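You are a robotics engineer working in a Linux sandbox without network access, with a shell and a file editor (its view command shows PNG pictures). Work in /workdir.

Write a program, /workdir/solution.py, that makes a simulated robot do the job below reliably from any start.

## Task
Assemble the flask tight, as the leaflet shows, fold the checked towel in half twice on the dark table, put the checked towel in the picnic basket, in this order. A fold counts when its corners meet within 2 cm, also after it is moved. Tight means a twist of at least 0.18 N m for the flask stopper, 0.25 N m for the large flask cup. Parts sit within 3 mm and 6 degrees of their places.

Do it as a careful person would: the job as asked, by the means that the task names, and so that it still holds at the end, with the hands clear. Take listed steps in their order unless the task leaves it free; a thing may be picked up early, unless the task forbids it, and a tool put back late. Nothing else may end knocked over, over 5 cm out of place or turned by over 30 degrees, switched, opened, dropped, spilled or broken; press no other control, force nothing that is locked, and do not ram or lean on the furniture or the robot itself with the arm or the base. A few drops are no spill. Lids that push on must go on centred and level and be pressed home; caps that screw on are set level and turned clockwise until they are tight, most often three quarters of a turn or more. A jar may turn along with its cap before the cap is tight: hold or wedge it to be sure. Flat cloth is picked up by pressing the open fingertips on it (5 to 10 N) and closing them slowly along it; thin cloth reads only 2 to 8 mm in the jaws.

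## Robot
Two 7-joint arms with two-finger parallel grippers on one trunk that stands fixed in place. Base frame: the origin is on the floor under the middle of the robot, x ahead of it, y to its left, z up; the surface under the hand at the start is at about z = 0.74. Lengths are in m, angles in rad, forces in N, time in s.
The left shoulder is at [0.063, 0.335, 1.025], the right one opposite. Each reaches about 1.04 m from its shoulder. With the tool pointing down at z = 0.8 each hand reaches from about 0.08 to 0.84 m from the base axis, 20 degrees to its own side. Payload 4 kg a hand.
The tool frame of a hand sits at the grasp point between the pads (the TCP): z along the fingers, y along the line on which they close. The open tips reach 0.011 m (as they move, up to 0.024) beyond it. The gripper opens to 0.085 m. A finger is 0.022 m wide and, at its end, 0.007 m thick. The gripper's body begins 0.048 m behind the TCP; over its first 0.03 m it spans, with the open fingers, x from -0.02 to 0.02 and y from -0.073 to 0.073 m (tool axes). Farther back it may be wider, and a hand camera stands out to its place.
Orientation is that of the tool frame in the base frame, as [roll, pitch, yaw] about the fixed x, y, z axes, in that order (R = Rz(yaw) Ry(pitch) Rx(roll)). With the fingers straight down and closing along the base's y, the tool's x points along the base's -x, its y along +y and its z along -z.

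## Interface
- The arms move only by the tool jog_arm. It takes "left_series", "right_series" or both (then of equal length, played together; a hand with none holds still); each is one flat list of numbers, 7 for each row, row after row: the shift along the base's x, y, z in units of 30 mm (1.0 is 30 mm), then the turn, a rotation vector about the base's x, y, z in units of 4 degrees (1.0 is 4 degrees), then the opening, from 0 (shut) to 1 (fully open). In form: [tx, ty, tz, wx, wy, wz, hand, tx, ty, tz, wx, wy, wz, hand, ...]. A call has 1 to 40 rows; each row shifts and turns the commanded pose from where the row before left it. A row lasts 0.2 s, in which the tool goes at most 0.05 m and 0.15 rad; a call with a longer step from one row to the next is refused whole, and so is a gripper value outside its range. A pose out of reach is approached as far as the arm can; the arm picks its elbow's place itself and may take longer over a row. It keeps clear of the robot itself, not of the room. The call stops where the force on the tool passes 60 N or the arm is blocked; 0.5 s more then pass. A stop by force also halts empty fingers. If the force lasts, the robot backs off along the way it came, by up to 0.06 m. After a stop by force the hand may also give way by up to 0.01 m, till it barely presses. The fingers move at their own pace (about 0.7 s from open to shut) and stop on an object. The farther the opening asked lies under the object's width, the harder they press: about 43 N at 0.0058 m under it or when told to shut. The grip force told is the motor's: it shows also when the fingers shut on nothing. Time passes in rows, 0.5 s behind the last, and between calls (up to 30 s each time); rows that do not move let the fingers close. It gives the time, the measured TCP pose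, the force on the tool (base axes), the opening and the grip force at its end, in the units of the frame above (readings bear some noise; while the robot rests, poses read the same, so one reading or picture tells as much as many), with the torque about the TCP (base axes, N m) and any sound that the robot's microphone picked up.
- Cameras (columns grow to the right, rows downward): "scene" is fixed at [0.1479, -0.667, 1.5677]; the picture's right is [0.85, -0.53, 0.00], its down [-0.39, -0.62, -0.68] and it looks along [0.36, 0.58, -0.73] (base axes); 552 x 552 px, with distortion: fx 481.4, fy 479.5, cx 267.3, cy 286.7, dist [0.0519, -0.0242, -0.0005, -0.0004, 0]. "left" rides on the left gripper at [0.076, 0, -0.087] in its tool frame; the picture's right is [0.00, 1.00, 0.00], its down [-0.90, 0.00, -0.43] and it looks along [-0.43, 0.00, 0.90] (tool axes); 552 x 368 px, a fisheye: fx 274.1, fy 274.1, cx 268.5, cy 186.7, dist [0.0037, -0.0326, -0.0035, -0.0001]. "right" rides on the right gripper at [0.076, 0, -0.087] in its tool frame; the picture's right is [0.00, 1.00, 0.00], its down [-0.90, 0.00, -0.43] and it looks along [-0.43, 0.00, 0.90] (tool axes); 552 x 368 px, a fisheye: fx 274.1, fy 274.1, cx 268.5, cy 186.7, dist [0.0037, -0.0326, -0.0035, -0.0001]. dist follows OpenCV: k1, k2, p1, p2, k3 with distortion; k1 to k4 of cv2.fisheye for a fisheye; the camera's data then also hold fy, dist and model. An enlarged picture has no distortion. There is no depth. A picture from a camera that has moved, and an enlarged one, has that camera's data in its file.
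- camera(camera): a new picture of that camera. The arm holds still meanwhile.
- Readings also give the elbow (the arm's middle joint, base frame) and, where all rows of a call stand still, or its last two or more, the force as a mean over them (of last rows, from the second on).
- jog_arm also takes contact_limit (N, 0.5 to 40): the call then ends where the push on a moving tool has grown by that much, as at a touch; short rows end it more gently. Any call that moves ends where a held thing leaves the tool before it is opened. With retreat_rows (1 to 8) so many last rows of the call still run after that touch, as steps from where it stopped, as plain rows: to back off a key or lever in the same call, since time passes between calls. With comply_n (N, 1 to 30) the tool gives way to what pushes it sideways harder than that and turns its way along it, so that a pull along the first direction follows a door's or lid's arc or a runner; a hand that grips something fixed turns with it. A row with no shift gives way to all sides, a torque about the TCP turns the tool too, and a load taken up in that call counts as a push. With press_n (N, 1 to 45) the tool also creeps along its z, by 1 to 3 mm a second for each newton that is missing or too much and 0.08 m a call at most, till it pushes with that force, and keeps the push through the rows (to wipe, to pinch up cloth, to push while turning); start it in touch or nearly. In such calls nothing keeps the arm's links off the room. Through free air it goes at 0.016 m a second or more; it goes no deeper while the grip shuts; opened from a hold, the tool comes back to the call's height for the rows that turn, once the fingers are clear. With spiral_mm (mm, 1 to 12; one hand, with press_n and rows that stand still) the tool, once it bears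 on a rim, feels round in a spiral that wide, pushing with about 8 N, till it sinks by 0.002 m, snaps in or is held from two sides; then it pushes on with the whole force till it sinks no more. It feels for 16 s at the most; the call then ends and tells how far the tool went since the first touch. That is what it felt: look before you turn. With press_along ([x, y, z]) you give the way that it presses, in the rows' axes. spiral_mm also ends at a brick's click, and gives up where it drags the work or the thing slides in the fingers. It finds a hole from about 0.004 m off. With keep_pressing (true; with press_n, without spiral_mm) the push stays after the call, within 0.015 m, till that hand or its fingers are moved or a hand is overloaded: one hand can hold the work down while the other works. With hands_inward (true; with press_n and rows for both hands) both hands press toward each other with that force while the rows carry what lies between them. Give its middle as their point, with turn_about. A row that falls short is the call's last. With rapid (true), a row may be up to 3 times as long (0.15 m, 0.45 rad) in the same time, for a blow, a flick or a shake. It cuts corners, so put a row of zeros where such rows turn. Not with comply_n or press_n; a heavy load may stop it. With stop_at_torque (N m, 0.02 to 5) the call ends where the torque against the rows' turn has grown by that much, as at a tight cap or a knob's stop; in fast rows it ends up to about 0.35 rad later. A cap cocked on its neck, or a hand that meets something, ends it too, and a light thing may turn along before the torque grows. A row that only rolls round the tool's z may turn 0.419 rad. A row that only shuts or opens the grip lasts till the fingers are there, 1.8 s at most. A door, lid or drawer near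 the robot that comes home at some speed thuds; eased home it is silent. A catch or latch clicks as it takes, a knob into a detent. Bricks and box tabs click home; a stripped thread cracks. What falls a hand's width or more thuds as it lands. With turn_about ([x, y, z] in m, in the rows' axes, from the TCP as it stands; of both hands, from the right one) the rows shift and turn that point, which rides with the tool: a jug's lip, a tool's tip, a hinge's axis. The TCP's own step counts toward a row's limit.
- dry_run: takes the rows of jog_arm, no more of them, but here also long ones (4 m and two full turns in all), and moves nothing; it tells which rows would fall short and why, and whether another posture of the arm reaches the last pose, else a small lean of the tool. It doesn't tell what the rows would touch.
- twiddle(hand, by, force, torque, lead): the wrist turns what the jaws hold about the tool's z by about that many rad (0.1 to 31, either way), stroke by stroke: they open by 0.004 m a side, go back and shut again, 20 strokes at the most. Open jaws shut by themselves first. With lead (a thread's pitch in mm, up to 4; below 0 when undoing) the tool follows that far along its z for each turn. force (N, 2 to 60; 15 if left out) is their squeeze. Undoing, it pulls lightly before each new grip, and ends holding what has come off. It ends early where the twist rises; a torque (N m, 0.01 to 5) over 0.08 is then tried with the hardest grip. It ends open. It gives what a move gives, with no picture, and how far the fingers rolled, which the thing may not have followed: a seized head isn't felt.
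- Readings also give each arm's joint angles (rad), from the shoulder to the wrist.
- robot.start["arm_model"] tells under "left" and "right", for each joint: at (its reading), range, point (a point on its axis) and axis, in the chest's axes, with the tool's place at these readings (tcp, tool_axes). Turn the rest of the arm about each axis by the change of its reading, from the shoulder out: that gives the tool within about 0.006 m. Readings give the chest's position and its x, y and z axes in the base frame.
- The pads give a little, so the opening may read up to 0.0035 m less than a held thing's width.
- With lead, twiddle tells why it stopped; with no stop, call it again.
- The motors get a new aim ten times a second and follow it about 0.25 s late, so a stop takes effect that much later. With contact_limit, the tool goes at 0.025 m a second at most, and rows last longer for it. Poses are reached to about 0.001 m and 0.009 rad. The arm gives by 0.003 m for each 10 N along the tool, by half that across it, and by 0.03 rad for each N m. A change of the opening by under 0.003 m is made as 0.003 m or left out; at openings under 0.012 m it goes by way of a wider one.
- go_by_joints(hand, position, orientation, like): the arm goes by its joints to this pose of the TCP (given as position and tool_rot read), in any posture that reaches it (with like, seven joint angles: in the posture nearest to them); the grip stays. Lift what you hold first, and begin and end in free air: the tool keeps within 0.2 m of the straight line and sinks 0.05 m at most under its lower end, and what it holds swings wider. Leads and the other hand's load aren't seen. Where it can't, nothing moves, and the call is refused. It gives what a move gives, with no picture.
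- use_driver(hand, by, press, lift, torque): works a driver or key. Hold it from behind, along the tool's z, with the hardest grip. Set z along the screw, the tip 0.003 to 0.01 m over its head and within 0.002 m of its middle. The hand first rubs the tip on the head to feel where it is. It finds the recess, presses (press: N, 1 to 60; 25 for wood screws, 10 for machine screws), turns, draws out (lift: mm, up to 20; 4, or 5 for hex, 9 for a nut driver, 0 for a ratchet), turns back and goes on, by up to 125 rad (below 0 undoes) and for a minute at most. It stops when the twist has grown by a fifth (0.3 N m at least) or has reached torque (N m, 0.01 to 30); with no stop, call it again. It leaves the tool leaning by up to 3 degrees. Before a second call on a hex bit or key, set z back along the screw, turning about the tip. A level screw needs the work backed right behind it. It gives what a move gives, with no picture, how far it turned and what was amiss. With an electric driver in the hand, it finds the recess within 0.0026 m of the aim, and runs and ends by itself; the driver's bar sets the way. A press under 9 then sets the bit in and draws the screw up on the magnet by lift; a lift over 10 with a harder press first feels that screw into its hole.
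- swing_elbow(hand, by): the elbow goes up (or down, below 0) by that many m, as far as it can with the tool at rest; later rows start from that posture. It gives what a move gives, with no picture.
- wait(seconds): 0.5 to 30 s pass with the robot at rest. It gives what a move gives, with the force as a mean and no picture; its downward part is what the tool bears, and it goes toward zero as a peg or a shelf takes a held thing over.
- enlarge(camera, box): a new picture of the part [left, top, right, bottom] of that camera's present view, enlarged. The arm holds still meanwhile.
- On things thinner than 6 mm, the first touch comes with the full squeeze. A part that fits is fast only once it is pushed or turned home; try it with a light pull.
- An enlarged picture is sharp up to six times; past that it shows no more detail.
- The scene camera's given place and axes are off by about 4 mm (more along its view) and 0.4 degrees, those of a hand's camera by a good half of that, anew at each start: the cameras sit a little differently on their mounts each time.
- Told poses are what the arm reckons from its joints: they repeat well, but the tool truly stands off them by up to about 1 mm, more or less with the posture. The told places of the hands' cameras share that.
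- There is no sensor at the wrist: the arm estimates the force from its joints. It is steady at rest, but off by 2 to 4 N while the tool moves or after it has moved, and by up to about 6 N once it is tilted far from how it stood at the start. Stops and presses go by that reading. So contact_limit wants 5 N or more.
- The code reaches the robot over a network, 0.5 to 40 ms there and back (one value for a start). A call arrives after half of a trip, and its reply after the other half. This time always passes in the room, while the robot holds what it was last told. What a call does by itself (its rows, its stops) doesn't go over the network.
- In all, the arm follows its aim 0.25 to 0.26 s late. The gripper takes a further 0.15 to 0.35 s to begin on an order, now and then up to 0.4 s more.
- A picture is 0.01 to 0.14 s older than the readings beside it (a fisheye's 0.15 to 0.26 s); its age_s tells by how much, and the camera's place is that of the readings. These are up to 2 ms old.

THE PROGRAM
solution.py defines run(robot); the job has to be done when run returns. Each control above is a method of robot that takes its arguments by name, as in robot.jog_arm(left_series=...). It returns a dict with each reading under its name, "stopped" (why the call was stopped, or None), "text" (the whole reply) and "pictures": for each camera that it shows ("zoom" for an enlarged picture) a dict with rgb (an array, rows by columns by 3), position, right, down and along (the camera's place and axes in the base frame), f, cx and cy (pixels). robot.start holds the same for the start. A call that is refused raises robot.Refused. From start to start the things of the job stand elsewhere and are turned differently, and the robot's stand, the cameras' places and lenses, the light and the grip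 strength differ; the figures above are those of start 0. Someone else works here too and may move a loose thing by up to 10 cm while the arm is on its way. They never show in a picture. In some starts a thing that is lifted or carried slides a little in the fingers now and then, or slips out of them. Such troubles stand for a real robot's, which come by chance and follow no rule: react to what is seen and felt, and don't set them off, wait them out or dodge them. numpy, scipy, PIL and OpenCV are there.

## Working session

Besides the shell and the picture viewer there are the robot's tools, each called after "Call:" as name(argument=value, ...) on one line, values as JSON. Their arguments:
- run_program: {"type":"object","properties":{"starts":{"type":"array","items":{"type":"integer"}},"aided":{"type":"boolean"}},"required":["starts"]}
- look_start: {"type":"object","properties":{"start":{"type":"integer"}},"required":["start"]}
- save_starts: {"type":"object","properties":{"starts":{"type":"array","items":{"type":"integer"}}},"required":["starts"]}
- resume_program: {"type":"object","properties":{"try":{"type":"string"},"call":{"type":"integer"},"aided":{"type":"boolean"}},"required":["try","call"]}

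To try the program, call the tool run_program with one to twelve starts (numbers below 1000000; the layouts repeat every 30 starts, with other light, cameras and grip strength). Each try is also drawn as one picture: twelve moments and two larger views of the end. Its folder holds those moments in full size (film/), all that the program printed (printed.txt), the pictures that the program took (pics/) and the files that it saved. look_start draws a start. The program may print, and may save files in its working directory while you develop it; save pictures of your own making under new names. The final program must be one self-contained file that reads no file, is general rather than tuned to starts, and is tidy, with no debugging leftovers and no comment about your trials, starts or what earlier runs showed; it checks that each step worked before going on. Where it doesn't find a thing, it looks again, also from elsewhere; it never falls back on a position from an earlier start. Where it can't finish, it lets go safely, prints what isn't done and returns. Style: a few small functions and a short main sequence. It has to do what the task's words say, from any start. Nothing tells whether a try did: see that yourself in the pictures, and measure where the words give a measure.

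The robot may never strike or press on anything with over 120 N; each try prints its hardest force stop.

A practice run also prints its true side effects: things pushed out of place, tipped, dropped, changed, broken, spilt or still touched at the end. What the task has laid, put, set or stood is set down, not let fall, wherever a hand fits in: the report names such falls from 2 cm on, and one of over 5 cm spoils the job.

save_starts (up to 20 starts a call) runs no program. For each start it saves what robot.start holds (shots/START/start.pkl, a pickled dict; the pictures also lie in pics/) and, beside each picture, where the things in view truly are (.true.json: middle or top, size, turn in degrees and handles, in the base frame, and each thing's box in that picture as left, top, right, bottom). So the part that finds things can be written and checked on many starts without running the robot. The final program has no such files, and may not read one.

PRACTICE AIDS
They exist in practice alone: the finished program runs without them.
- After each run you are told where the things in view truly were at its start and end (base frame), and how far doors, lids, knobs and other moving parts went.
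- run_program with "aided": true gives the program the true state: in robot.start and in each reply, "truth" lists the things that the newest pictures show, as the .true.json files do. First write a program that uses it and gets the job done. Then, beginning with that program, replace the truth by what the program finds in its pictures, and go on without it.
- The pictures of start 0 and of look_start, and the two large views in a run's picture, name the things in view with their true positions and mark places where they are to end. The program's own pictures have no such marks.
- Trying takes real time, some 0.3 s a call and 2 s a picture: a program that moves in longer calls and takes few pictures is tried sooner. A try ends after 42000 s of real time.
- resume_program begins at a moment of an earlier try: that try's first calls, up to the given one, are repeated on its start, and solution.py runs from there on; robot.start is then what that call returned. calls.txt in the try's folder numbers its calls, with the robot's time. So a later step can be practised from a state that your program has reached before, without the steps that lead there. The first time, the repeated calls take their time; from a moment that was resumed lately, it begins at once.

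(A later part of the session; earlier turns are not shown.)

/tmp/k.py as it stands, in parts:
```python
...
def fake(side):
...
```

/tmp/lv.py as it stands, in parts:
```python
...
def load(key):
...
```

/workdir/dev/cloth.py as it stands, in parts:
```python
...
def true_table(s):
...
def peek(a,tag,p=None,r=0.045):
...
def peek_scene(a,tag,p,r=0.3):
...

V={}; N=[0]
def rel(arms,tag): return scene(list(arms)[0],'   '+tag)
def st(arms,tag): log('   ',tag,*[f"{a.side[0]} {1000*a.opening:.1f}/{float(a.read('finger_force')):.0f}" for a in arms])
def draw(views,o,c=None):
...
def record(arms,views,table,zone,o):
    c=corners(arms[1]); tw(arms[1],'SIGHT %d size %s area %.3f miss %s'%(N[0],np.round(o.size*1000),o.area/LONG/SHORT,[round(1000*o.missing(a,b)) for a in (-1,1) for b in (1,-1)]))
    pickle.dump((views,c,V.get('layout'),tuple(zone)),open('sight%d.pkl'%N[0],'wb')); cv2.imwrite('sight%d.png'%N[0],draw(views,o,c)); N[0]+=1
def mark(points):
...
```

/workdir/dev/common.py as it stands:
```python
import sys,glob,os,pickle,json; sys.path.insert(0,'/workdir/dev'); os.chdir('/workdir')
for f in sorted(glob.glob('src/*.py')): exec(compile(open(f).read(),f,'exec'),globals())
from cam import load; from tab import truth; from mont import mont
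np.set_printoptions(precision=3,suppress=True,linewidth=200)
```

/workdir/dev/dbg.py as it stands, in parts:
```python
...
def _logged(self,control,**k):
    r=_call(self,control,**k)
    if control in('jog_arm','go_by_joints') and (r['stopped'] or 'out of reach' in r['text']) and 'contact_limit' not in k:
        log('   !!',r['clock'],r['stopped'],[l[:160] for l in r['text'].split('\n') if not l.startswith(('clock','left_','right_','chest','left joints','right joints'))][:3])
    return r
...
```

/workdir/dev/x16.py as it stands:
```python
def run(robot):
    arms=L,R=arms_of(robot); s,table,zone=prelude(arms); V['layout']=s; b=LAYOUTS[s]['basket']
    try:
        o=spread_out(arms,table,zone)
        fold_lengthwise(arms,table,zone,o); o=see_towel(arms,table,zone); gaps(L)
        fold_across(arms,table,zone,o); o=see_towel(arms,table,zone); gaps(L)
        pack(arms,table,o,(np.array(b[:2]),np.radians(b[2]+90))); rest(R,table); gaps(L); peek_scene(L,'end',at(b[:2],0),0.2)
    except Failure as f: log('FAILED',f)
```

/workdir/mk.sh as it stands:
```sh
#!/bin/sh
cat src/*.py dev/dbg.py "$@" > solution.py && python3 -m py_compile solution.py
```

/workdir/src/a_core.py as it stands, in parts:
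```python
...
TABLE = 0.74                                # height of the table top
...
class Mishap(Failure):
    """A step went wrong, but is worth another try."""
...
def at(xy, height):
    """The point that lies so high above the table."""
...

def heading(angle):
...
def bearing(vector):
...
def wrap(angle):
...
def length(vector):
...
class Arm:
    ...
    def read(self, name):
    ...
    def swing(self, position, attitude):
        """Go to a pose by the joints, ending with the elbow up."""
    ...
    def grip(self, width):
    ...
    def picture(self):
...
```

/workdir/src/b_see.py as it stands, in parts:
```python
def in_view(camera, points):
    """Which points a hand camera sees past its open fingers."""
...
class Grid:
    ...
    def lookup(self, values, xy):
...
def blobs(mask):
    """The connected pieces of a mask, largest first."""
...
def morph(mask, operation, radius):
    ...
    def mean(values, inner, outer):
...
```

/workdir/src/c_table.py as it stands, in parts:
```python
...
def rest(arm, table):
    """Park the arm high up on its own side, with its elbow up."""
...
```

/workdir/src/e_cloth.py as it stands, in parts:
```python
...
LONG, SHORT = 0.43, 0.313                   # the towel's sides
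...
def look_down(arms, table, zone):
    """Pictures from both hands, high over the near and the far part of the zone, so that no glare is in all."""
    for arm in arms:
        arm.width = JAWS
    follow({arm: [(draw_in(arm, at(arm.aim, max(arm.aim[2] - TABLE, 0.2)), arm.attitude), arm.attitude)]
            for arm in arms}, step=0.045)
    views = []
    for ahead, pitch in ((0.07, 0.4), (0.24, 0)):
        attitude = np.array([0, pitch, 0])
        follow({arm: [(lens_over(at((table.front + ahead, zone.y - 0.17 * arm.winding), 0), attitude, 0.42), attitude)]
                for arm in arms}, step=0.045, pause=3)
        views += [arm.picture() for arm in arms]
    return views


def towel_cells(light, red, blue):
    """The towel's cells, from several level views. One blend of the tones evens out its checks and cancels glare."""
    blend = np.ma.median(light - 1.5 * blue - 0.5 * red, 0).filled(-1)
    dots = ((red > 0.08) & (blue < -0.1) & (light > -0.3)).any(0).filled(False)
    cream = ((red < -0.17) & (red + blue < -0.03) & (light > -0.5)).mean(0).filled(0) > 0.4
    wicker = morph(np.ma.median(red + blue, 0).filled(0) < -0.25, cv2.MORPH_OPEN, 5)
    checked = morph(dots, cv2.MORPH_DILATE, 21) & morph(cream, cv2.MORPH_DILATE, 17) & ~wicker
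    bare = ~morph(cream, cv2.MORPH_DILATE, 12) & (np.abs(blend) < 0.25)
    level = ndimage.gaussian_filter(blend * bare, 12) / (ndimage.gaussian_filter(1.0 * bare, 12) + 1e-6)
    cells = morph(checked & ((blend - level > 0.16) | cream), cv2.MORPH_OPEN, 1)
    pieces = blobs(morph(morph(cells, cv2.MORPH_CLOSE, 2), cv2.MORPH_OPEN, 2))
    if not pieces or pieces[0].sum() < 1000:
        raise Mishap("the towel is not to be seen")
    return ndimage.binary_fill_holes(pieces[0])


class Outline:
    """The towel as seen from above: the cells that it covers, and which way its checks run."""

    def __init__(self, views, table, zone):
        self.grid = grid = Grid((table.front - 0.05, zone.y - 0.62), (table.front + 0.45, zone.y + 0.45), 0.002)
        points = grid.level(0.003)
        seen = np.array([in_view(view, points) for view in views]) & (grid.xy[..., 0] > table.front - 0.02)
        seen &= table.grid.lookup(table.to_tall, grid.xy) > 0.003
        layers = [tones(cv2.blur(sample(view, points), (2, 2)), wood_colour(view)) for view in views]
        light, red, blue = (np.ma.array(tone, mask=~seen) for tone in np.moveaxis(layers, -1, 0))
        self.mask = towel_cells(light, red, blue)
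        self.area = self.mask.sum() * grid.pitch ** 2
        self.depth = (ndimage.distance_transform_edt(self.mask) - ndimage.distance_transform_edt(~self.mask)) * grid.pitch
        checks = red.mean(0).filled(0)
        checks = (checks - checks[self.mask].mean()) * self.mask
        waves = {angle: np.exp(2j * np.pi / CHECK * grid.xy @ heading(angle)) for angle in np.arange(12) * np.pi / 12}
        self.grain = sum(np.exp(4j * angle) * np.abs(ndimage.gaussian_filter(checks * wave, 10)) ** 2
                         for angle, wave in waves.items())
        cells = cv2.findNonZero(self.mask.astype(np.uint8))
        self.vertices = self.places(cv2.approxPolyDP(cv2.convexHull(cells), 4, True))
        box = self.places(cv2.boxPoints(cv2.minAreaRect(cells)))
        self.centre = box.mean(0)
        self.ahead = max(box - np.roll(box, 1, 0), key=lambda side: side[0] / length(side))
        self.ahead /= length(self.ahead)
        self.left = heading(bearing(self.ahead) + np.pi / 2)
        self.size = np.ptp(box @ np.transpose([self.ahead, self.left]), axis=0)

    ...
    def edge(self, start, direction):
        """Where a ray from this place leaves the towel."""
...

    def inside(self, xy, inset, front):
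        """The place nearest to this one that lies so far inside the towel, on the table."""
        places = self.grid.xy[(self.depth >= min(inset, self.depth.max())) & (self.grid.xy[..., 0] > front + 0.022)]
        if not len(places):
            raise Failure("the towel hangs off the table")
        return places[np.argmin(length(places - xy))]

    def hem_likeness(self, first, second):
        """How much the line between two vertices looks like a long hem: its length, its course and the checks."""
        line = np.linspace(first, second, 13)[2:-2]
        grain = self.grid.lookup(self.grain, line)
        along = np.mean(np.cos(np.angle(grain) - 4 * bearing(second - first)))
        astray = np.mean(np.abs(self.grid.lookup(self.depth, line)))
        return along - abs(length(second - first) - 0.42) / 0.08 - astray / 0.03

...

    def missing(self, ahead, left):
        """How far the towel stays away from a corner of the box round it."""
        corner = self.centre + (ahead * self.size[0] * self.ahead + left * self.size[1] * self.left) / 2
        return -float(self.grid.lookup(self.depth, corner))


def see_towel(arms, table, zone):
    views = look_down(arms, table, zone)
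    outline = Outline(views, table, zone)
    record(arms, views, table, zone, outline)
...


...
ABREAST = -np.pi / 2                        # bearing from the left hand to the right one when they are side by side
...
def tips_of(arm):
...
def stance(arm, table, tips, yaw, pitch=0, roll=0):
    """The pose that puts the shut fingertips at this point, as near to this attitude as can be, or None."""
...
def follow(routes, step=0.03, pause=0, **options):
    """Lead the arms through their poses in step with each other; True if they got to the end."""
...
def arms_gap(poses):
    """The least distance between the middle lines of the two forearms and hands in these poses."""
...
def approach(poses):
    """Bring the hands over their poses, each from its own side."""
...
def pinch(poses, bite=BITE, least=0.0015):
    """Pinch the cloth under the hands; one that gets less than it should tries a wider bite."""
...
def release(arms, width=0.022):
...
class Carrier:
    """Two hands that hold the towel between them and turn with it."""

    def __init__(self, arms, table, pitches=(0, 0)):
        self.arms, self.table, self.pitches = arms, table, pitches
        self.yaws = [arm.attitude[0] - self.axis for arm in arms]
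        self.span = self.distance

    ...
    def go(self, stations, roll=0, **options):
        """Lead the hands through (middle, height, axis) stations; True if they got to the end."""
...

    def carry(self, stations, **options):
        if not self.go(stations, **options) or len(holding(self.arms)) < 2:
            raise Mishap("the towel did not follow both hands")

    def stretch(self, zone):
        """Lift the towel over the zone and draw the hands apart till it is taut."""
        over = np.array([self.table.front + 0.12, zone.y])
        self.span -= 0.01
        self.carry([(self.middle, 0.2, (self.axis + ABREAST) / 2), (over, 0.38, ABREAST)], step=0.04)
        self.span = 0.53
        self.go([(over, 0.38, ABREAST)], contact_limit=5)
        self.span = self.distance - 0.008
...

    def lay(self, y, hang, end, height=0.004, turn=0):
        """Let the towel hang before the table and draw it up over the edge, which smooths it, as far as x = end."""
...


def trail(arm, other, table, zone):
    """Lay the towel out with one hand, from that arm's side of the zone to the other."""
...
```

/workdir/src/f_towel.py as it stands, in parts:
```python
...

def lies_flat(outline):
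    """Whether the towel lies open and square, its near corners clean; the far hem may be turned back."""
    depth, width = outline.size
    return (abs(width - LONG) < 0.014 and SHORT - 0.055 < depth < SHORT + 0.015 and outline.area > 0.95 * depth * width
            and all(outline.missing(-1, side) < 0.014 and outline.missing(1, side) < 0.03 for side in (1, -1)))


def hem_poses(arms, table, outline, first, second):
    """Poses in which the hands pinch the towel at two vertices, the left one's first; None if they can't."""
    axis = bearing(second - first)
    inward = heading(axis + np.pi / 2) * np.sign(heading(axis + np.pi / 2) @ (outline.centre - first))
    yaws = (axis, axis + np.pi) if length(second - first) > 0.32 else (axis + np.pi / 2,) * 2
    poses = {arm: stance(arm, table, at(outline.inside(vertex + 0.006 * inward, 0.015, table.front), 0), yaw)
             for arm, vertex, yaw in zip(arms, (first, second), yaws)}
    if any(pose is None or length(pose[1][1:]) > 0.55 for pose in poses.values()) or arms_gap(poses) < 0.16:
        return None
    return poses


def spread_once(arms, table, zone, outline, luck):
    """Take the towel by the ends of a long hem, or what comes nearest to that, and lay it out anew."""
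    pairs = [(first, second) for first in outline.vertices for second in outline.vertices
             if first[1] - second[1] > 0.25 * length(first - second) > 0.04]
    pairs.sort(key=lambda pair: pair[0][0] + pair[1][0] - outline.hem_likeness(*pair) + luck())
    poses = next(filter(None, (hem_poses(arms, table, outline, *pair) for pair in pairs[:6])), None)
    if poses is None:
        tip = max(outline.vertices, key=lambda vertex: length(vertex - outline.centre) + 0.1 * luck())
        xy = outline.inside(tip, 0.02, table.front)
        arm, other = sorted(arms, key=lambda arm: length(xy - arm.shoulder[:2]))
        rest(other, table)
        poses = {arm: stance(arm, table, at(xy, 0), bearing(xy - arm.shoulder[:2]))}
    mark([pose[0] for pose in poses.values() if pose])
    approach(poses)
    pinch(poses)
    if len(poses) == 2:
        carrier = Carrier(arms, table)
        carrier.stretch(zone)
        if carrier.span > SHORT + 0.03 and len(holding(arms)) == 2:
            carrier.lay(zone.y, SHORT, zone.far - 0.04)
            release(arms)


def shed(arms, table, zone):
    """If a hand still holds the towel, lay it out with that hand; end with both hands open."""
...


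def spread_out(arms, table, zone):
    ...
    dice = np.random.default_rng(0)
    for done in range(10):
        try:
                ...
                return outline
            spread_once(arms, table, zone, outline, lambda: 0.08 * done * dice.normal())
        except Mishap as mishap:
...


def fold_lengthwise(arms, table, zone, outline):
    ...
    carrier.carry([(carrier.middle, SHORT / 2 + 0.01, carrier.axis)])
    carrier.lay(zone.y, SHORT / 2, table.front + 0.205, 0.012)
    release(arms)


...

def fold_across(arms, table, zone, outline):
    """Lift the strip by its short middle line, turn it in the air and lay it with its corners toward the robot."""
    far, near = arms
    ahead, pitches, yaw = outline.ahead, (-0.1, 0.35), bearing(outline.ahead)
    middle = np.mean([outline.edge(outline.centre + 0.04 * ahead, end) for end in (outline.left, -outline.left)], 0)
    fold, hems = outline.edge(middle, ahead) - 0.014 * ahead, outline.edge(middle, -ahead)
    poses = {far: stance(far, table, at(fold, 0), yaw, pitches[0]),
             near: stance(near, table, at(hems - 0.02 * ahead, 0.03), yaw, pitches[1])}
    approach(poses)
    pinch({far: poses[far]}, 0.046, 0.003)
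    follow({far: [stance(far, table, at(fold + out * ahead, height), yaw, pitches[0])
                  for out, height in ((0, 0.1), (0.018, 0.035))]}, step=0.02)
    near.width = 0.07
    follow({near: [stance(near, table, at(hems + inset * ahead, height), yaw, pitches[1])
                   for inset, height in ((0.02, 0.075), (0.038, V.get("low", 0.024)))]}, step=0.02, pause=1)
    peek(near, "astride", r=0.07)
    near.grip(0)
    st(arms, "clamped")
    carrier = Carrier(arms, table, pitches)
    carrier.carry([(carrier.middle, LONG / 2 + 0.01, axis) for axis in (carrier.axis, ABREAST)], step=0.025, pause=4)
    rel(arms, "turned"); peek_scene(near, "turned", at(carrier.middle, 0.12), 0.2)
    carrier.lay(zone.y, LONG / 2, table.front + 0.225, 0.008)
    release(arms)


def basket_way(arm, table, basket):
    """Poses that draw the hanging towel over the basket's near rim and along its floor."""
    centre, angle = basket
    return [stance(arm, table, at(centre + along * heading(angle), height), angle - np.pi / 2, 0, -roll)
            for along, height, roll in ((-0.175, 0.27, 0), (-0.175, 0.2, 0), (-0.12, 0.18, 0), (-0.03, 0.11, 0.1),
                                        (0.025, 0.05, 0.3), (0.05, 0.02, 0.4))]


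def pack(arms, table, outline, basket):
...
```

View /tmp/m.png

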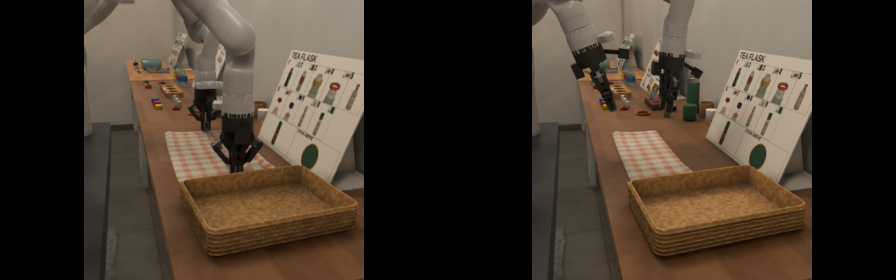

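```bash
cd /workdir && cp src/e_cloth.py dev/old_e_054.py && cp src/f_towel.py dev/old_f_054.py && python3 - <<'E'
s=open('src/e_cloth.py').read()
a=s.index('def towel_cells'); b=s.index('class Outline')
s=s[:a]+'''def local_mean(values, cells, blur):
    """Around each cell of a grid, the mean of the values in the chosen cells."""
    return ndimage.gaussian_filter(values * cells, blur) / (ndimage.gaussian_filter(1.0 * cells, blur) + 1e-9)


def checked_cells(light, red, blue, allowed):
    """The largest patch of cells that lie between cream squares in most of these level views."""
    seen = ~light.mask
    paler = ndimage.gaussian_filter(red.data, (0, 7, 7)) - ndimage.gaussian_filter(red.data, (0, 1, 1))
    cream = ((red < -0.15) & (paler > 0.04) & (red + blue < 0.03) & (light > -1.1)).filled(False) & allowed
    checked = [morph(morph(squares, cv2.MORPH_OPEN, 1), cv2.MORPH_CLOSE, 11) for squares in cream]
    pieces = blobs(morph(np.sum(checked & seen, 0) > 0.55 * seen.sum(0), cv2.MORPH_OPEN, 2))
    if not pieces or pieces[0].sum() < 1000:
        raise Mishap("the towel is not to be seen")
    return ndimage.binary_fill_holes(pieces[0])


def towel_cells(light, red, blue, on_table):
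    """The checked cells and all up to the rim round them, in a blend of tones that evens out checks and glare."""
    wicker = morph(np.ma.median(red + blue, 0).filled(0) < -0.25, cv2.MORPH_OPEN, 5)
    foreign = morph(wicker, cv2.MORPH_DILATE, 2) | light.mask.all(0)
    core = checked_cells(light, red, blue, on_table & ~foreign)
    outside = foreign | ~morph(core, cv2.MORPH_DILATE, 18)
    blend = cv2.GaussianBlur(np.ma.median(light - 1.3 * blue - 0.5 * red, 0).filled(-1), (0, 0), 0.7)
    wood = local_mean(blend, on_table & ~foreign & ~morph(core, cv2.MORPH_DILATE, 11), 12)
    bright = blend > np.maximum(wood + 0.2, (wood + local_mean(blend, core, 12)) / 2)
    inside = blobs(morph(core | bright & ~outside, cv2.MORPH_ERODE, 1))[0]
    image = cv2.merge([np.uint8(np.clip(100 + 120 * blend, 0, 255))] * 3)
    cells = cv2.watershed(image, np.int32(np.where(inside, 2, outside))) == 2
    return ndimage.binary_fill_holes(blobs(morph(morph(cells, cv2.MORPH_CLOSE, 2), cv2.MORPH_OPEN, 1))[0])


'''+s[b:]
s=s.replace('''        seen = np.array([in_view(view, points) for view in views]) & (grid.xy[..., 0] > table.front - 0.02)
        seen &= table.grid.lookup(table.to_tall, grid.xy) > 0.003
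''','''        x = grid.xy[..., 0]
        seen = np.array([in_view(view, points) for view in views]) & (x > table.front - 0.03) & (x < zone.far)
''').replace("towel_cells(light, red, blue)\n","towel_cells(light, red, blue, x > table.front + 0.003)\n")
a=s.index('    def hem_likeness'); b=s.index('    def missing')
s=s[:a]+'''    def along_checks(self, places, angle):
        """From 1 where clear checks run at this angle, over 0 where they are blurred, to -1 where they cross it."""
        grain = self.grid.lookup(self.grain, places)
        return np.mean(np.cos(np.angle(grain) - 4 * angle) * np.minimum(np.abs(grain) / self.clear, 1))

    def corner_likeness(self, vertex):
        """How much a vertex looks like one of the towel's own corners, from 0 to 1."""
        offsets = self.grid.xy[self.mask] - vertex
        offsets = offsets[(length(offsets) < 0.07) & (length(offsets) > 0.025)]
        spread = len(offsets) * self.grid.pitch ** 2 / (0.07 ** 2 - 0.025 ** 2) * 2
        inward = bearing(offsets.sum(0))
        squareness = 1 - abs(spread - 1.62) / 0.7
        return max(squareness, 0) * max(self.along_checks(vertex + 0.05 * heading(inward), inward + np.pi / 4), 0)

    def hem_likeness(self, first, second):
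        """How much the line between two vertices looks like a long hem, by its length, course, checks and ends."""
        span, angle, line = length(second - first), bearing(second - first), np.linspace(first, second, 13)[2:-2]
        astray = np.mean(np.abs(self.grid.lookup(self.depth, line)))
        beside = line + 0.025 * self.inward(first, second)
        hem = max(self.along_checks(beside, angle), 0) * max(1 - astray / 0.015, 0)
        ends = [self.corner_likeness(vertex) for vertex in (first, second)]
        short = min(ends) * (abs(span - SHORT) < 0.02)
        return hem * (1 + sum(ends) / 2 - 1.5 * short) + sum(ends) / 2 - abs(span - LONG) / 0.15

    def inward(self, first, second):
        """The direction from the line between two vertices into the towel."""
        across = heading(bearing(second - first) + np.pi / 2)
        return across if across @ (self.centre - first) > 0 else -across

'''+s[b:]
s=s.replace('''        cells = cv2.findNonZero(self.mask''','''        self.clear = 0.3 * np.percentile(np.abs(self.grain[self.mask]), 90)
        cells = cv2.findNonZero(self.mask''')
s=s.replace('''        views += [arm.picture() for arm in arms]
    return views
''','''        views += [arm.picture() for arm in arms]
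    for arm in arms:
        if abs(arm.read("joint angles")[2]) > 0.3:
            log("elbow reset", arm.side, arm.read("joint angles"))
            arm.swing(arm.aim, arm.attitude)
    return views
''')
s=s.replace('''    def carry(self, stations, **options):
        if not self.go(stations, **options)''','''    def carry(self, stations, **options):
        if not self.go(stations, **options)''')
a=s.index('    def lay(self'); b=s.index('def trail')
s=s[:a]+'''    def lay(self, y, hang, end, height=0.004):
        """Let the towel hang before the table and draw it up over the edge, which smooths it, as far as x = end."""
        front = self.table.front
        stations = [(np.array([x, y]), z, ABREAST) for x, z in (
            (front - 0.045, hang + 0.02), (front - 0.04, 0.45 * hang), (front + 0.05, 0.06),
            (end - 0.03, height + 0.02), (end, height))]
        self.carry(stations[:1], pause=4)
        if V.get("watch"): rel(self.arms, "before edge"); log("    ", [a.attitude for a in self.arms], [tips_of(a) for a in self.arms]); peek_scene(self.arms[0], "edge", at(self.middle, 0.1), 0.2)
        self.carry(stations[1:])


'''+s[b:]
open('src/e_cloth.py','w').write(s)

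s=open('src/f_towel.py').read()
a=s.index('def lies_flat'); b=s.index('def shed')
s=s[:a]+'''def lies_flat(outline):
    """Whether the towel lies open with clean near corners; the far hem may be turned back."""
    ahead, left = outline.ahead, outline.left
    hem = outline.edge(outline.centre, -ahead)
    widths = [length(outline.edge(hem + depth * ahead, left) - outline.edge(hem + depth * ahead, -left))
              for depth in (0.04, 0.13, 0.21)]
    depths = [length(outline.edge(outline.centre + out * left, ahead) - outline.edge(outline.centre + out * left, -ahead))
              for out in (-0.18, 0, 0.18)]
    log("    widths", np.round(widths, 3), "depths", np.round(depths, 3), [round(1000 * outline.corner_gap(side)) for side in (1, -1)])
    return (all(abs(width - LONG) < 0.012 for width in widths) and all(0.255 < depth < SHORT + 0.012 for depth in depths)
            and all(outline.corner_gap(side) < 0.011 for side in (1, -1)))


def hem_poses(arms, table, outline, first, second):
    """Poses in which the hands pinch the towel at two vertices, the left one's first; None if they can't."""
    axis, inward = bearing(second - first), outline.inward(first, second)
    axis = ABREAST + wrap(axis - ABREAST)
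    places = [outline.inside(vertex + 0.006 * inward, 0.015, table.front) for vertex in (first, second)]
    yaws = (axis, axis + np.pi) if length(places[1] - places[0]) > 0.29 else (axis + np.pi / 2,) * 2
    poses = {arm: stance(arm, table, at(xy, 0), yaw) for arm, xy, yaw in zip(arms, places, yaws)}
    if any(pose is None or length(pose[1][1:]) > 0.55 for pose in poses.values()) or arms_gap(poses) < 0.165:
        return None
    return poses


def best_poses(arms, table, outline, luck):
    """Poses for both hands at the ends of a long hem, or what comes nearest to that; None if there are none."""
    def merit(first, second):
        aslant = abs(wrap(bearing(second - first) - ABREAST))
        return outline.hem_likeness(first, second) - 1.5 * (first[0] + second[0]) - 0.1 * aslant + luck()

    pairs = [(first, second) for first in outline.vertices for second in outline.vertices
             if length(first - second) > 0.18 and first[1] - second[1] > -0.2 * length(first - second)]
    pairs.sort(key=lambda pair: -merit(*pair))
    return next(filter(None, (hem_poses(arms, table, outline, *pair) for pair in pairs[:12])), None)


def spread_once(arms, table, zone, outline, luck):
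    """Lay the towel out anew with both hands or, if it is too small a heap for that, pinch it with one."""
    poses = best_poses(arms, table, outline, luck)
    if poses is None:
        tip = max(outline.vertices, key=lambda vertex: outline.corner_likeness(vertex) + luck())
        xy = outline.inside(tip, 0.02, table.front)
        arm, other = sorted(arms, key=lambda arm: length(xy - arm.shoulder[:2]))
        rest(other, table)
        poses = {arm: stance(arm, table, at(xy, 0), bearing(xy - arm.shoulder[:2]))}
    mark([pose[0] for pose in poses.values() if pose])
    approach(poses)
    pinch(poses)
    if len(poses) == 2:
        carrier = Carrier(arms, table)
        carrier.stretch(zone)
        carrier.lay(zone.y, SHORT, zone.far - 0.035)
        release(arms)


'''+s[b:]
s=s.replace("for done in range(10):","for done in range(12):").replace("0.08 * done * dice.normal()","0.04 * done * dice.normal()")
s=s.replace("table.front + 0.205, 0.012)","np.clip(0.56, table.front + 0.205, zone.far - 0.07), 0.012)")
a=s.index('def fold_across'); b=s.index('def basket_way')
s=s[:a]+'''def fold_across(arms, table, zone, outline):
    """Lift the strip by its short middle line, turn it in the air and lay it with its corners toward the robot."""
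    far, near = arms
    ahead, pitches, yaw = outline.ahead, (-0.1, V.get("pitch", 0.5)), bearing(outline.ahead)
    middle = np.mean([outline.edge(outline.centre + 0.04 * ahead, end) for end in (outline.left, -outline.left)], 0)
    fold, hems = outline.edge(middle, ahead) - 0.014 * ahead, outline.edge(middle, -ahead)
    poses = {far: stance(far, table, at(fold, 0), yaw, pitches[0]),
             near: stance(near, table, at(hems - 0.02 * ahead, 0.03), yaw, pitches[1])}
    approach(poses)
    pinch({far: poses[far]}, 0.046, 0.003)
    follow({far: [stance(far, table, at(fold + out * ahead, height), yaw, pitches[0])
                  for out, height in ((0, 0.1), (0.018, 0.035))]}, step=0.02)
    near.width = 0.07
    follow({near: [stance(near, table, at(hems + inset * ahead, height), yaw, pitches[1])
                   for inset, height in ((0.02, 0.075), (0.038, V.get("low", 0.024)))]}, step=0.02, pause=1)
    peek(near, "astride", r=0.07); rel(arms, "astride"); log("     centre", middle, ahead, [a.attitude for a in arms])
    for again in range(V.get("again", 2), -1, -1):
        near.grip(0)
        st(arms, "clamped")
        if near.opening < 0.0042 or not again:
            break
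        near.grip(0.04)
        peek(near, "reopened", r=0.07)
    carrier = Carrier(arms, table, (pitches[0], 0.33))
    carrier.carry([(carrier.middle, LONG / 2 + 0.01, axis) for axis in (carrier.axis, ABREAST)], step=0.025, pause=4)
    rel(arms, "turned"); st(arms, "hang"); log("     F", [a.read("ft_force") for a in arms], carrier.span)
    V["watch"] = True
    carrier.lay(zone.y, LONG / 2, table.front + 0.225, 0.008)
    V["watch"] = False
    release(arms)


'''+s[b:]
open('src/f_towel.py','w').write(s)
s=open('src/e_cloth.py').read()
a=s.index('    def missing'); b=s.index('def see_towel')
s=s[:a]+'''    def corner_gap(self, side):
        """How far the cloth stays from the place where its near edge and its left (1) or right (-1) edge meet."""
        outward = -self.ahead, side * self.left
        cells = self.grid.xy[self.mask]
        inner = cells[np.argmax(cells @ sum(outward))] - 0.045 * sum(outward)
        return -float(self.grid.lookup(self.depth, sum(self.edge(inner, direction) for direction in outward) - inner))


'''+s[b:]
open('src/e_cloth.py','w').write(s)
s=open('dev/cloth.py').read()
s=s.replace("[round(1000*o.missing(a,b)) for a in (-1,1) for b in (1,-1)]","[round(1000*o.corner_gap(b)) for b in (1,-1)]")
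open('dev/cloth.py','w').write(s)
s=open('dev/dbg.py').read()
s=s.replace("[:3])","[-1:],*([[r[h+k] for k in('_elbow','_position','_joint angles')] for h in('left','right')] if 'blocked' in r['text'] else []))").replace("r['stopped'],[l[:160]","[l[:130]")
open('dev/dbg.py','w').write(s)
E
./mk.sh dev/layouts.py dev/cloth.py dev/x16.py
cat > dev/choose.py <<'E'
import sys; sys.path.insert(0,'/tmp')
from lv import *
from k import fake
arms=fake('left'),fake('right'); ims=[]; keys=[]
log=lambda *a:None
for a in sys.argv[1:]:
    s,k=a.split('/'); keys+=[f'{s}/{i}' for i in range(int(k.split('-')[0]),int(k.split('-')[-1])+1)]
for key in keys:
    views,c,table,zone=load(key); o=Outline(views,table,zone); flat=lies_flat(o)
    im=draw(views,o,c); g,m=V['grid']; px=lambda p:tuple(int(v) for v in (np.array(g.shape)-1-(p[:2]-g.low)/g.pitch)[::-1]-[m-150,20])
    for v in o.vertices:
        q=o.corner_likeness(v)
        if q>0.2: cv2.putText(im,'%d'%(10*q),(px(v)[0]-12,px(v)[1]+12),0,0.45,(0,255,255),1)
    p=None if flat else best_poses(arms,table,o,lambda:0)
    if p: cv2.arrowedLine(im,*[px(q[0]) for q in p.values()],(255,0,255),2,tipLength=0.06)
    cv2.putText(im,key+(' FLAT' if flat else ''),(2,12),0,0.45,(255,255,0),1); ims.append(im[15:205])
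ims+=[ims[0]*0]*(-len(ims)%6)
cv2.imwrite('/tmp/m.png',np.vstack([np.hstack(ims[i:i+6]) for i in range(0,len(ims),6)]))
E
cp /tmp/lv.py /tmp/k.py dev/; time python3 dev/choose.py 1/0-9 10/0-9 28/0-3 18/1-9 21/1-3
```

```text
real	0m21.753s
user	0m20.947s
sys	0m0.657s
```

View /tmp/m.png

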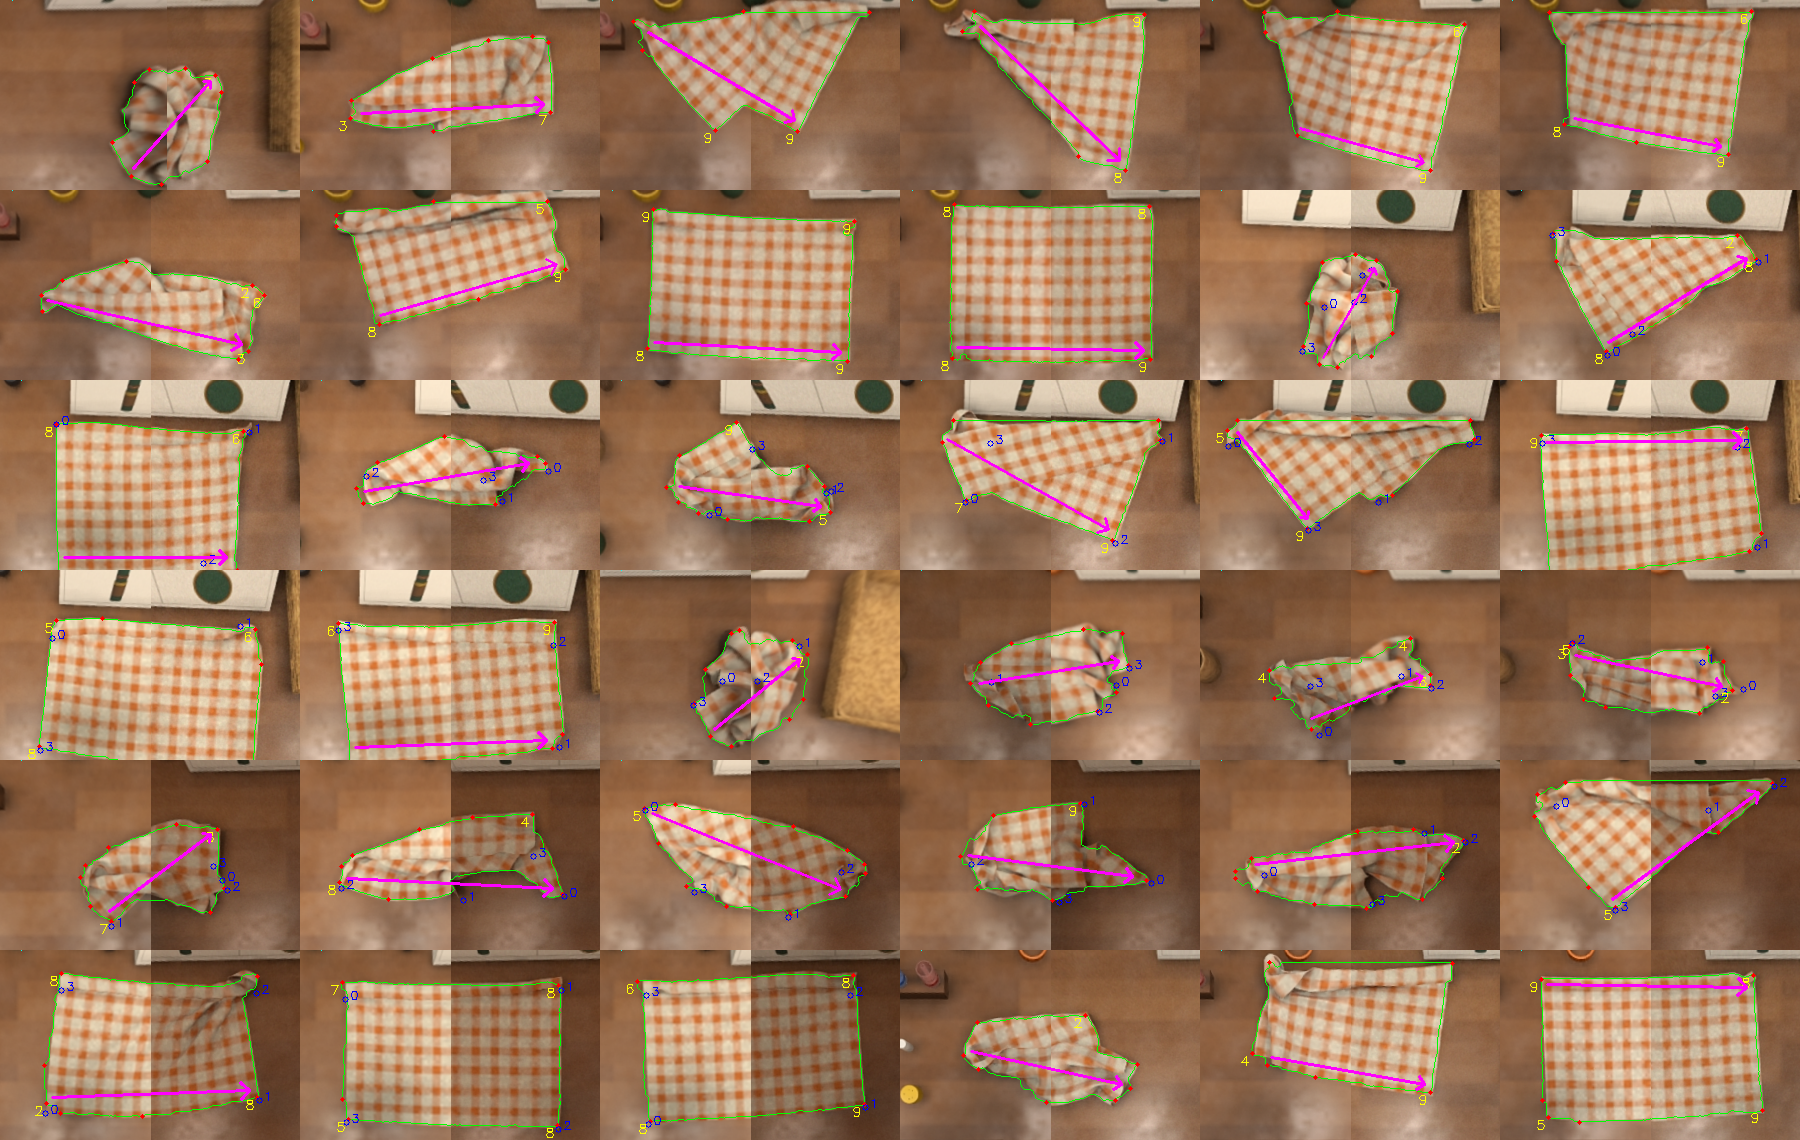

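```bash
cd /workdir && python3 - <<'E'
s=open('src/e_cloth.py').read()
s=s.replace("return hem * (1 + sum(ends) / 2 - 1.5 * short) + sum(ends) / 2 - abs(span - LONG) / 0.15","return hem * (1.2 - 2 * short) + 0.8 * sum(ends) - abs(span - LONG) / 0.25")
s=s.replace('''    def __init__(self, arms, table, pitches=(0, 0)):
        self.arms, self.table, self.pitches = arms, table, pitches
''','''    def __init__(self, arms, table):
        self.arms, self.table, self.pitches = arms, table, [0, 0]
''')
s=s.replace('''        self.span -= 0.01
''','''        self.span -= 0.01
        if self.span < 0.25:
            self.pitches = [arm.attitude[1] for arm in self.arms]
''')
open('src/e_cloth.py','w').write(s)
s=open('src/f_towel.py').read()
s=s.replace('''    yaws = (axis, axis + np.pi) if length(places[1] - places[0]) > 0.29 else (axis + np.pi / 2,) * 2
    poses = {arm: stance(arm, table, at(xy, 0), yaw) for arm, xy, yaw in zip(arms, places, yaws)}
''','''    span = length(places[1] - places[0])
    yaws = (axis, axis + np.pi) if span > 0.29 else (axis + np.pi, axis)        # close together, the cameras face out
    poses = {arm: stance(arm, table, at(xy, 0), yaw, min(1.6 * (span - 0.26), 0))
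             for arm, xy, yaw in zip(arms, places, yaws)}
''').replace("length(first - second) > 0.18","length(first - second) > 0.16").replace("- 1.5 * (first[0]","- 2 * (first[0]")
s=s.replace('''    carrier = Carrier(arms, table, (pitches[0], 0.33))
''','''    carrier = Carrier(arms, table)
    carrier.pitches = pitches[0], 0.33
''')
open('src/f_towel.py','w').write(s)
E
./mk.sh dev/layouts.py dev/cloth.py dev/x16.py
cat > /tmp/t.py <<'E'
import sys; sys.path.insert(0,'/tmp')
from lv import *
for s,ks in {1:(8,9),10:(7,8,9),18:(8,9),21:range(3,10),17:range(5,10),3:(3,),5:(7,),13:(3,),22:(7,)}.items():
  for k in ks:
    views,c,table,zone=load(f'{s}/{k}'); o=Outline(views,table,zone); out=[]
    log=lambda *a:out.extend(a)
    f=lies_flat(o); near=c[np.argsort(c[:,0])[:2]] if c is not None else None
    print(s,k,f,*out[1::2],out[-1],'' if c is None else (round(1000*length(near[0]-near[1])),np.round(1000*(near[:,2]-TABLE))))
E
python3 /tmp/t.py; python3 dev/choose.py 1/2-5 10/5-7 21/2-3 22/1-6 5/1-3
```

```text
Traceback (most recent call last):
  File "/tmp/t.py", line 8, in <module>
    print(s,k,f,*out[1::2],out[-1],'' if c is None else (round(1000*length(near[0]-near[1])),np.round(1000*(near[:,2]-TABLE))))
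                           ~~~^^^^
IndexError: list index out of range
```

View /tmp/m.png

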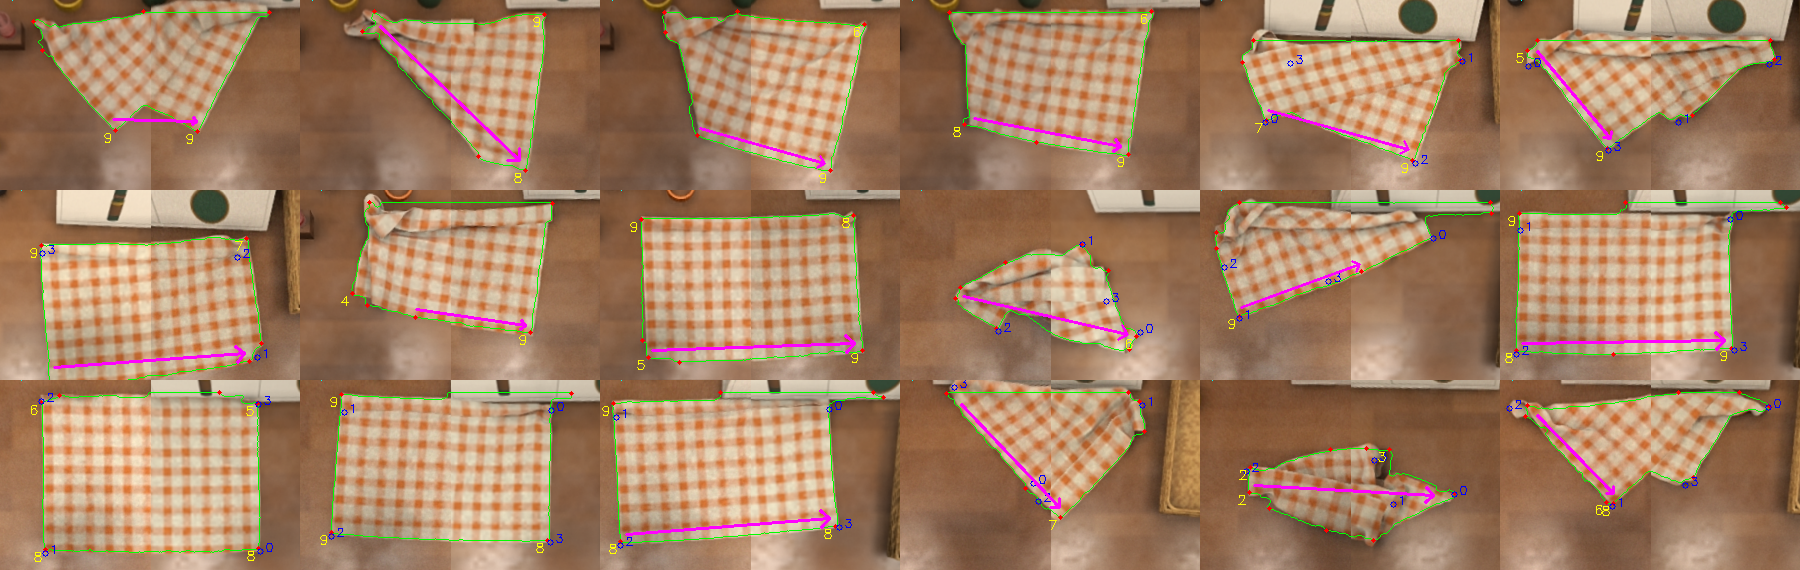

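```bash
cd /workdir && ls -d runs/011* runs/017* | tr '\n' ' '; ls runs/017_start0/pics | head -24 | tr '\n' ' '; cat dev/cam.py; sed -n 1,30p dev/t11.py
```

```text
runs/011_start0 runs/011_start1 runs/011_start10 runs/011_start13 runs/011_start15 runs/011_start19 runs/011_start21 runs/011_start22 runs/011_start29 runs/011_start3 runs/011_start4 runs/011_start8 runs/017_start0 runs/017_start2 runs/017_start21 runs/017_start22 runs/017_start29 runs/017_start9 000_left.json 000_left.png 000_right.json 000_right.png 000_scene.json 000_scene.png 001_left.json 001_left.png 002_right.json 002_right.png 009_left.json 009_left.png 010_right.json 010_right.png 012_left.json 012_left.png 014_right.json 014_right.png 016_left.json 016_left.png 017_right.json 017_right.png 019_left.json 019_left.png import numpy as np, cv2, json
def load(path):
    c=json.load(open(path.replace('.png','.json')))
    for k in('position','right','down','along'): c[k]=np.array(c[k],float)
    c['rgb']=cv2.imread(path)[:,:,::-1].copy()
    return c
def project(c,P):
    P=np.asarray(P,float); d=P-c['position']
    x,y,z=d@c['right'],d@c['down'],d@c['along']
    m=c.get('model'); fy=c.get('fy',c['f'])
    if m=='fisheye':
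        r=np.hypot(x,y)+1e-12; t=np.arctan2(r,z); k=c['dist']
        s=t*(1+k[0]*t**2+k[1]*t**4+k[2]*t**6+k[3]*t**8)/r; u,v=x*s,y*s
    else:
        u,v=x/z,y/z
        if m=='radial':
            k1,k2,p1,p2,k3=c['dist']; r2=u*u+v*v; s=1+k1*r2+k2*r2**2+k3*r2**3
            u,v=u*s+2*p1*u*v+p2*(r2+2*u*u),v*s+p1*(r2+2*v*v)+2*p2*u*v
    return np.stack([c['cx']+c['f']*u,c['cy']+fy*v],-1)
def circle(x,y,z,r,n=90):
    a=np.linspace(0,2*np.pi,n); return np.c_[x+r*np.cos(a),y+r*np.sin(a),np.full(n,z)]
def draw(im,c,P,col,sc=1):
    q=(project(c,P)+0.5)*sc-0.5
    for p in q: cv2.circle(im,(int(p[0]*16),int(p[1]*16)),8,col,-1,cv2.LINE_AA,4)
exec(open('dev/common.py').read())
views,c,front,near,y0=pickle.load(open('runs/022_start2/sight3.pkl','rb'))
g=Grid((0.31,-0.25),(0.70,0.26),0.0005); P=g.level(0.002)
im=np.where((g.xy[...,1]>0)[...,None],sample(views[0],P),sample(views[1],P))
t=tones(cv2.GaussianBlur(im,(0,0),6),wood_colour(views[0])); o=t[...,1]-t[...,2]
pk=np.argwhere((o==ndimage.maximum_filter(o,41))&(o>0.25)); d=g.xy[tuple(pk.T)]
print(len(d)); 
for row in np.array_split(d[np.argsort(d[:,0]+0.0*d[:,1])],8): print((row[np.argsort(row[:,1])]*1000).astype(int).tolist())
im=im.astype(np.uint8)[::-1,::-1,::-1].copy()
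for p in c: q=np.array(g.shape)-1-(p[:2]-g.low)/g.pitch; cv2.circle(im,(int(q[1]),int(q[0])),3,(255,0,0),1)
cv2.imwrite('pics/m.png',im)
```

```bash
cd /workdir && python3 - <<'E'
s=open('src/e_cloth.py').read()
s=s.replace('''    def inside(self, xy, inset, front):
        """The place nearest to this one that lies so far inside the towel, on the table."""
        places = self.grid.xy[(self.depth >= min(inset, self.depth.max())) & (self.grid.xy[..., 0] > front + 0.022)]
''','''    def inside(self, xy, inset):
        """The place nearest to this one that lies so far inside the towel, and where a hand can pinch it."""
        places = self.grid.xy[(self.depth >= min(inset, self.depth.max())) & self.handy]
''').replace('''        self.area = self.mask''','''        self.handy = (x > table.front + 0.022) & (x < zone.far - 0.04)
        self.area = self.mask''')
s=s.replace("max(1 - astray / 0.015, 0)","max(1 - astray / 0.025, 0)").replace("return hem * (1.2 - 2 * short) +","return hem * (1.6 * min(span / LONG, 1) - 2 * short) +")
open('src/e_cloth.py','w').write(s)
s=open('src/f_towel.py').read()
s=s.replace("0.015, table.front)","0.015)").replace("0.02, table.front)","0.02)")
open('src/f_towel.py','w').write(s)
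E
./mk.sh dev/layouts.py dev/cloth.py dev/x16.py
cat > /tmp/t.py <<'E'
import sys; sys.path.insert(0,'/tmp')
import lv
from lv import *
from k import fake
arms=fake('left'),fake('right')
for s,ks in {1:(8,9),10:(7,8,9),18:(8,9),21:range(3,10),17:range(5,10),3:(3,),5:(7,),13:(3,),22:(7,)}.items():
  for k in ks:
    views,c,table,zone=load(f'{s}/{k}'); o=Outline(views,table,zone); out=[]
    lv.log=lambda *a:out.extend(a)
    f=lies_flat(o); near=c[np.argsort(c[:,0])[:2]] if c is not None else None
    print(s,k,f,out[1]*1000,out[3]*1000,out[-1],'' if c is None else (round(1000*length(near[0]-near[1])),np.round(1000*(near[:,2]-TABLE))))
class O:
    def inward(s,a,b): return np.array([0,-side])
    def inside(s,p,i): return p
for s in range(30):
    table,zone=true_table(s); r=''
    for side in (1,-1):
        a,b=np.array([table.front+0.022,zone.y+side*0.14]),np.array([zone.far-0.04,zone.y+side*0.14])
        r+=''.join('.x'[hem_poses(arms,table,O(),*p) is not None] for p in((a,b),(b,a)))+' '
    print(s,r,end='| ')
E
python3 /tmp/t.py
```

```text
1 8 False [402. 400. 402.] [280. 281. 282.] [4, 2] 
1 9 False [402. 400. 402.] [308. 312. 307.] [6, 4] 
10 7 False [419. 425. 420.] [248. 266. 281.] [2, 23] (422, array([ 1., 20.]))
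10 8 True [431. 427. 424.] [276. 281. 263.] [5, 8] (425, array([-4.,  1.]))
10 9 False [431. 430. 431.] [257. 266. 286.] [3, 22] (419, array([ 2., 20.]))
18 8 True [428. 434. 428.] [290. 283. 278.] [11, 6] (423, array([13.,  1.]))
18 9 True [433. 433. 429.] [264. 280. 283.] [3, 3] (435, array([5., 3.]))
21 3 False [437. 432. 426.] [275. 284. 282.] [12, -2] 
21 4 True [438. 434. 426.] [310. 315. 275.] [9, 9] 
21 5 True [434. 433. 430.] [282. 284. 276.] [8, 3] 
21 6 True [438. 435. 435.] [268. 278. 278.] [4, 3] 
21 7 True [438. 434. 428.] [286. 282. 269.] [7, 5] 
21 8 False [438. 432. 428.] [276. 277. 270.] [15, 4] 
21 9 False [430. 432. 428.] [277. 280. 274.] [11, 4] 
17 5 False [441. 440. 430.] [304. 314. 310.] [14, 6] (429, array([9., 5.]))
17 6 True [426. 432. 420.] [279. 277. 272.] [9, 6] (437, array([1., 1.]))
17 7 False [437. 440. 430.] [300. 314. 300.] [14, 5] (429, array([11., 14.]))
17 8 False [432. 432. 426.] [280. 281. 277.] [13, 6] (438, array([1., 1.]))
17 9 False [430. 432. 424.] [304. 314. 294.] [21, 6] (428, array([11., 16.]))
3 3 True [432. 432. 432.] [286. 282. 279.] [3, 4] (438, array([1., 1.]))
5 7 True [439. 431. 434.] [278. 280. 274.] [2, 6] (431, array([8., 8.]))
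13 3 True [437. 436. 436.] [287. 284. 282.] [3, 10] (432, array([1., 1.]))
22 7 True [436. 430. 430.] [266. 277. 282.] [2, 4] (438, array([1., 1.]))
0 x. .x | 1 xx xx | 2 x. .x | 3 xx xx | 4 x. .x | 5 .. .x | 6 .x .. | 7 x. .x | 8 x. .x | 9 x. .x | 10 .. .. | 11 x. .x | 12 .. .. | 13 .. .. | 14 x. .x | 15 .. .. | 16 xx xx | 17 xx xx | 18 .x .. | 19 .. .. | 20 x. .x | 21 xx .x | 22 x. .x | 23 .. .. | 24 x. .x | 25 xx xx | 26 xx xx | 27 .. .. | 28 x. .x | 29 xx xx | 
```

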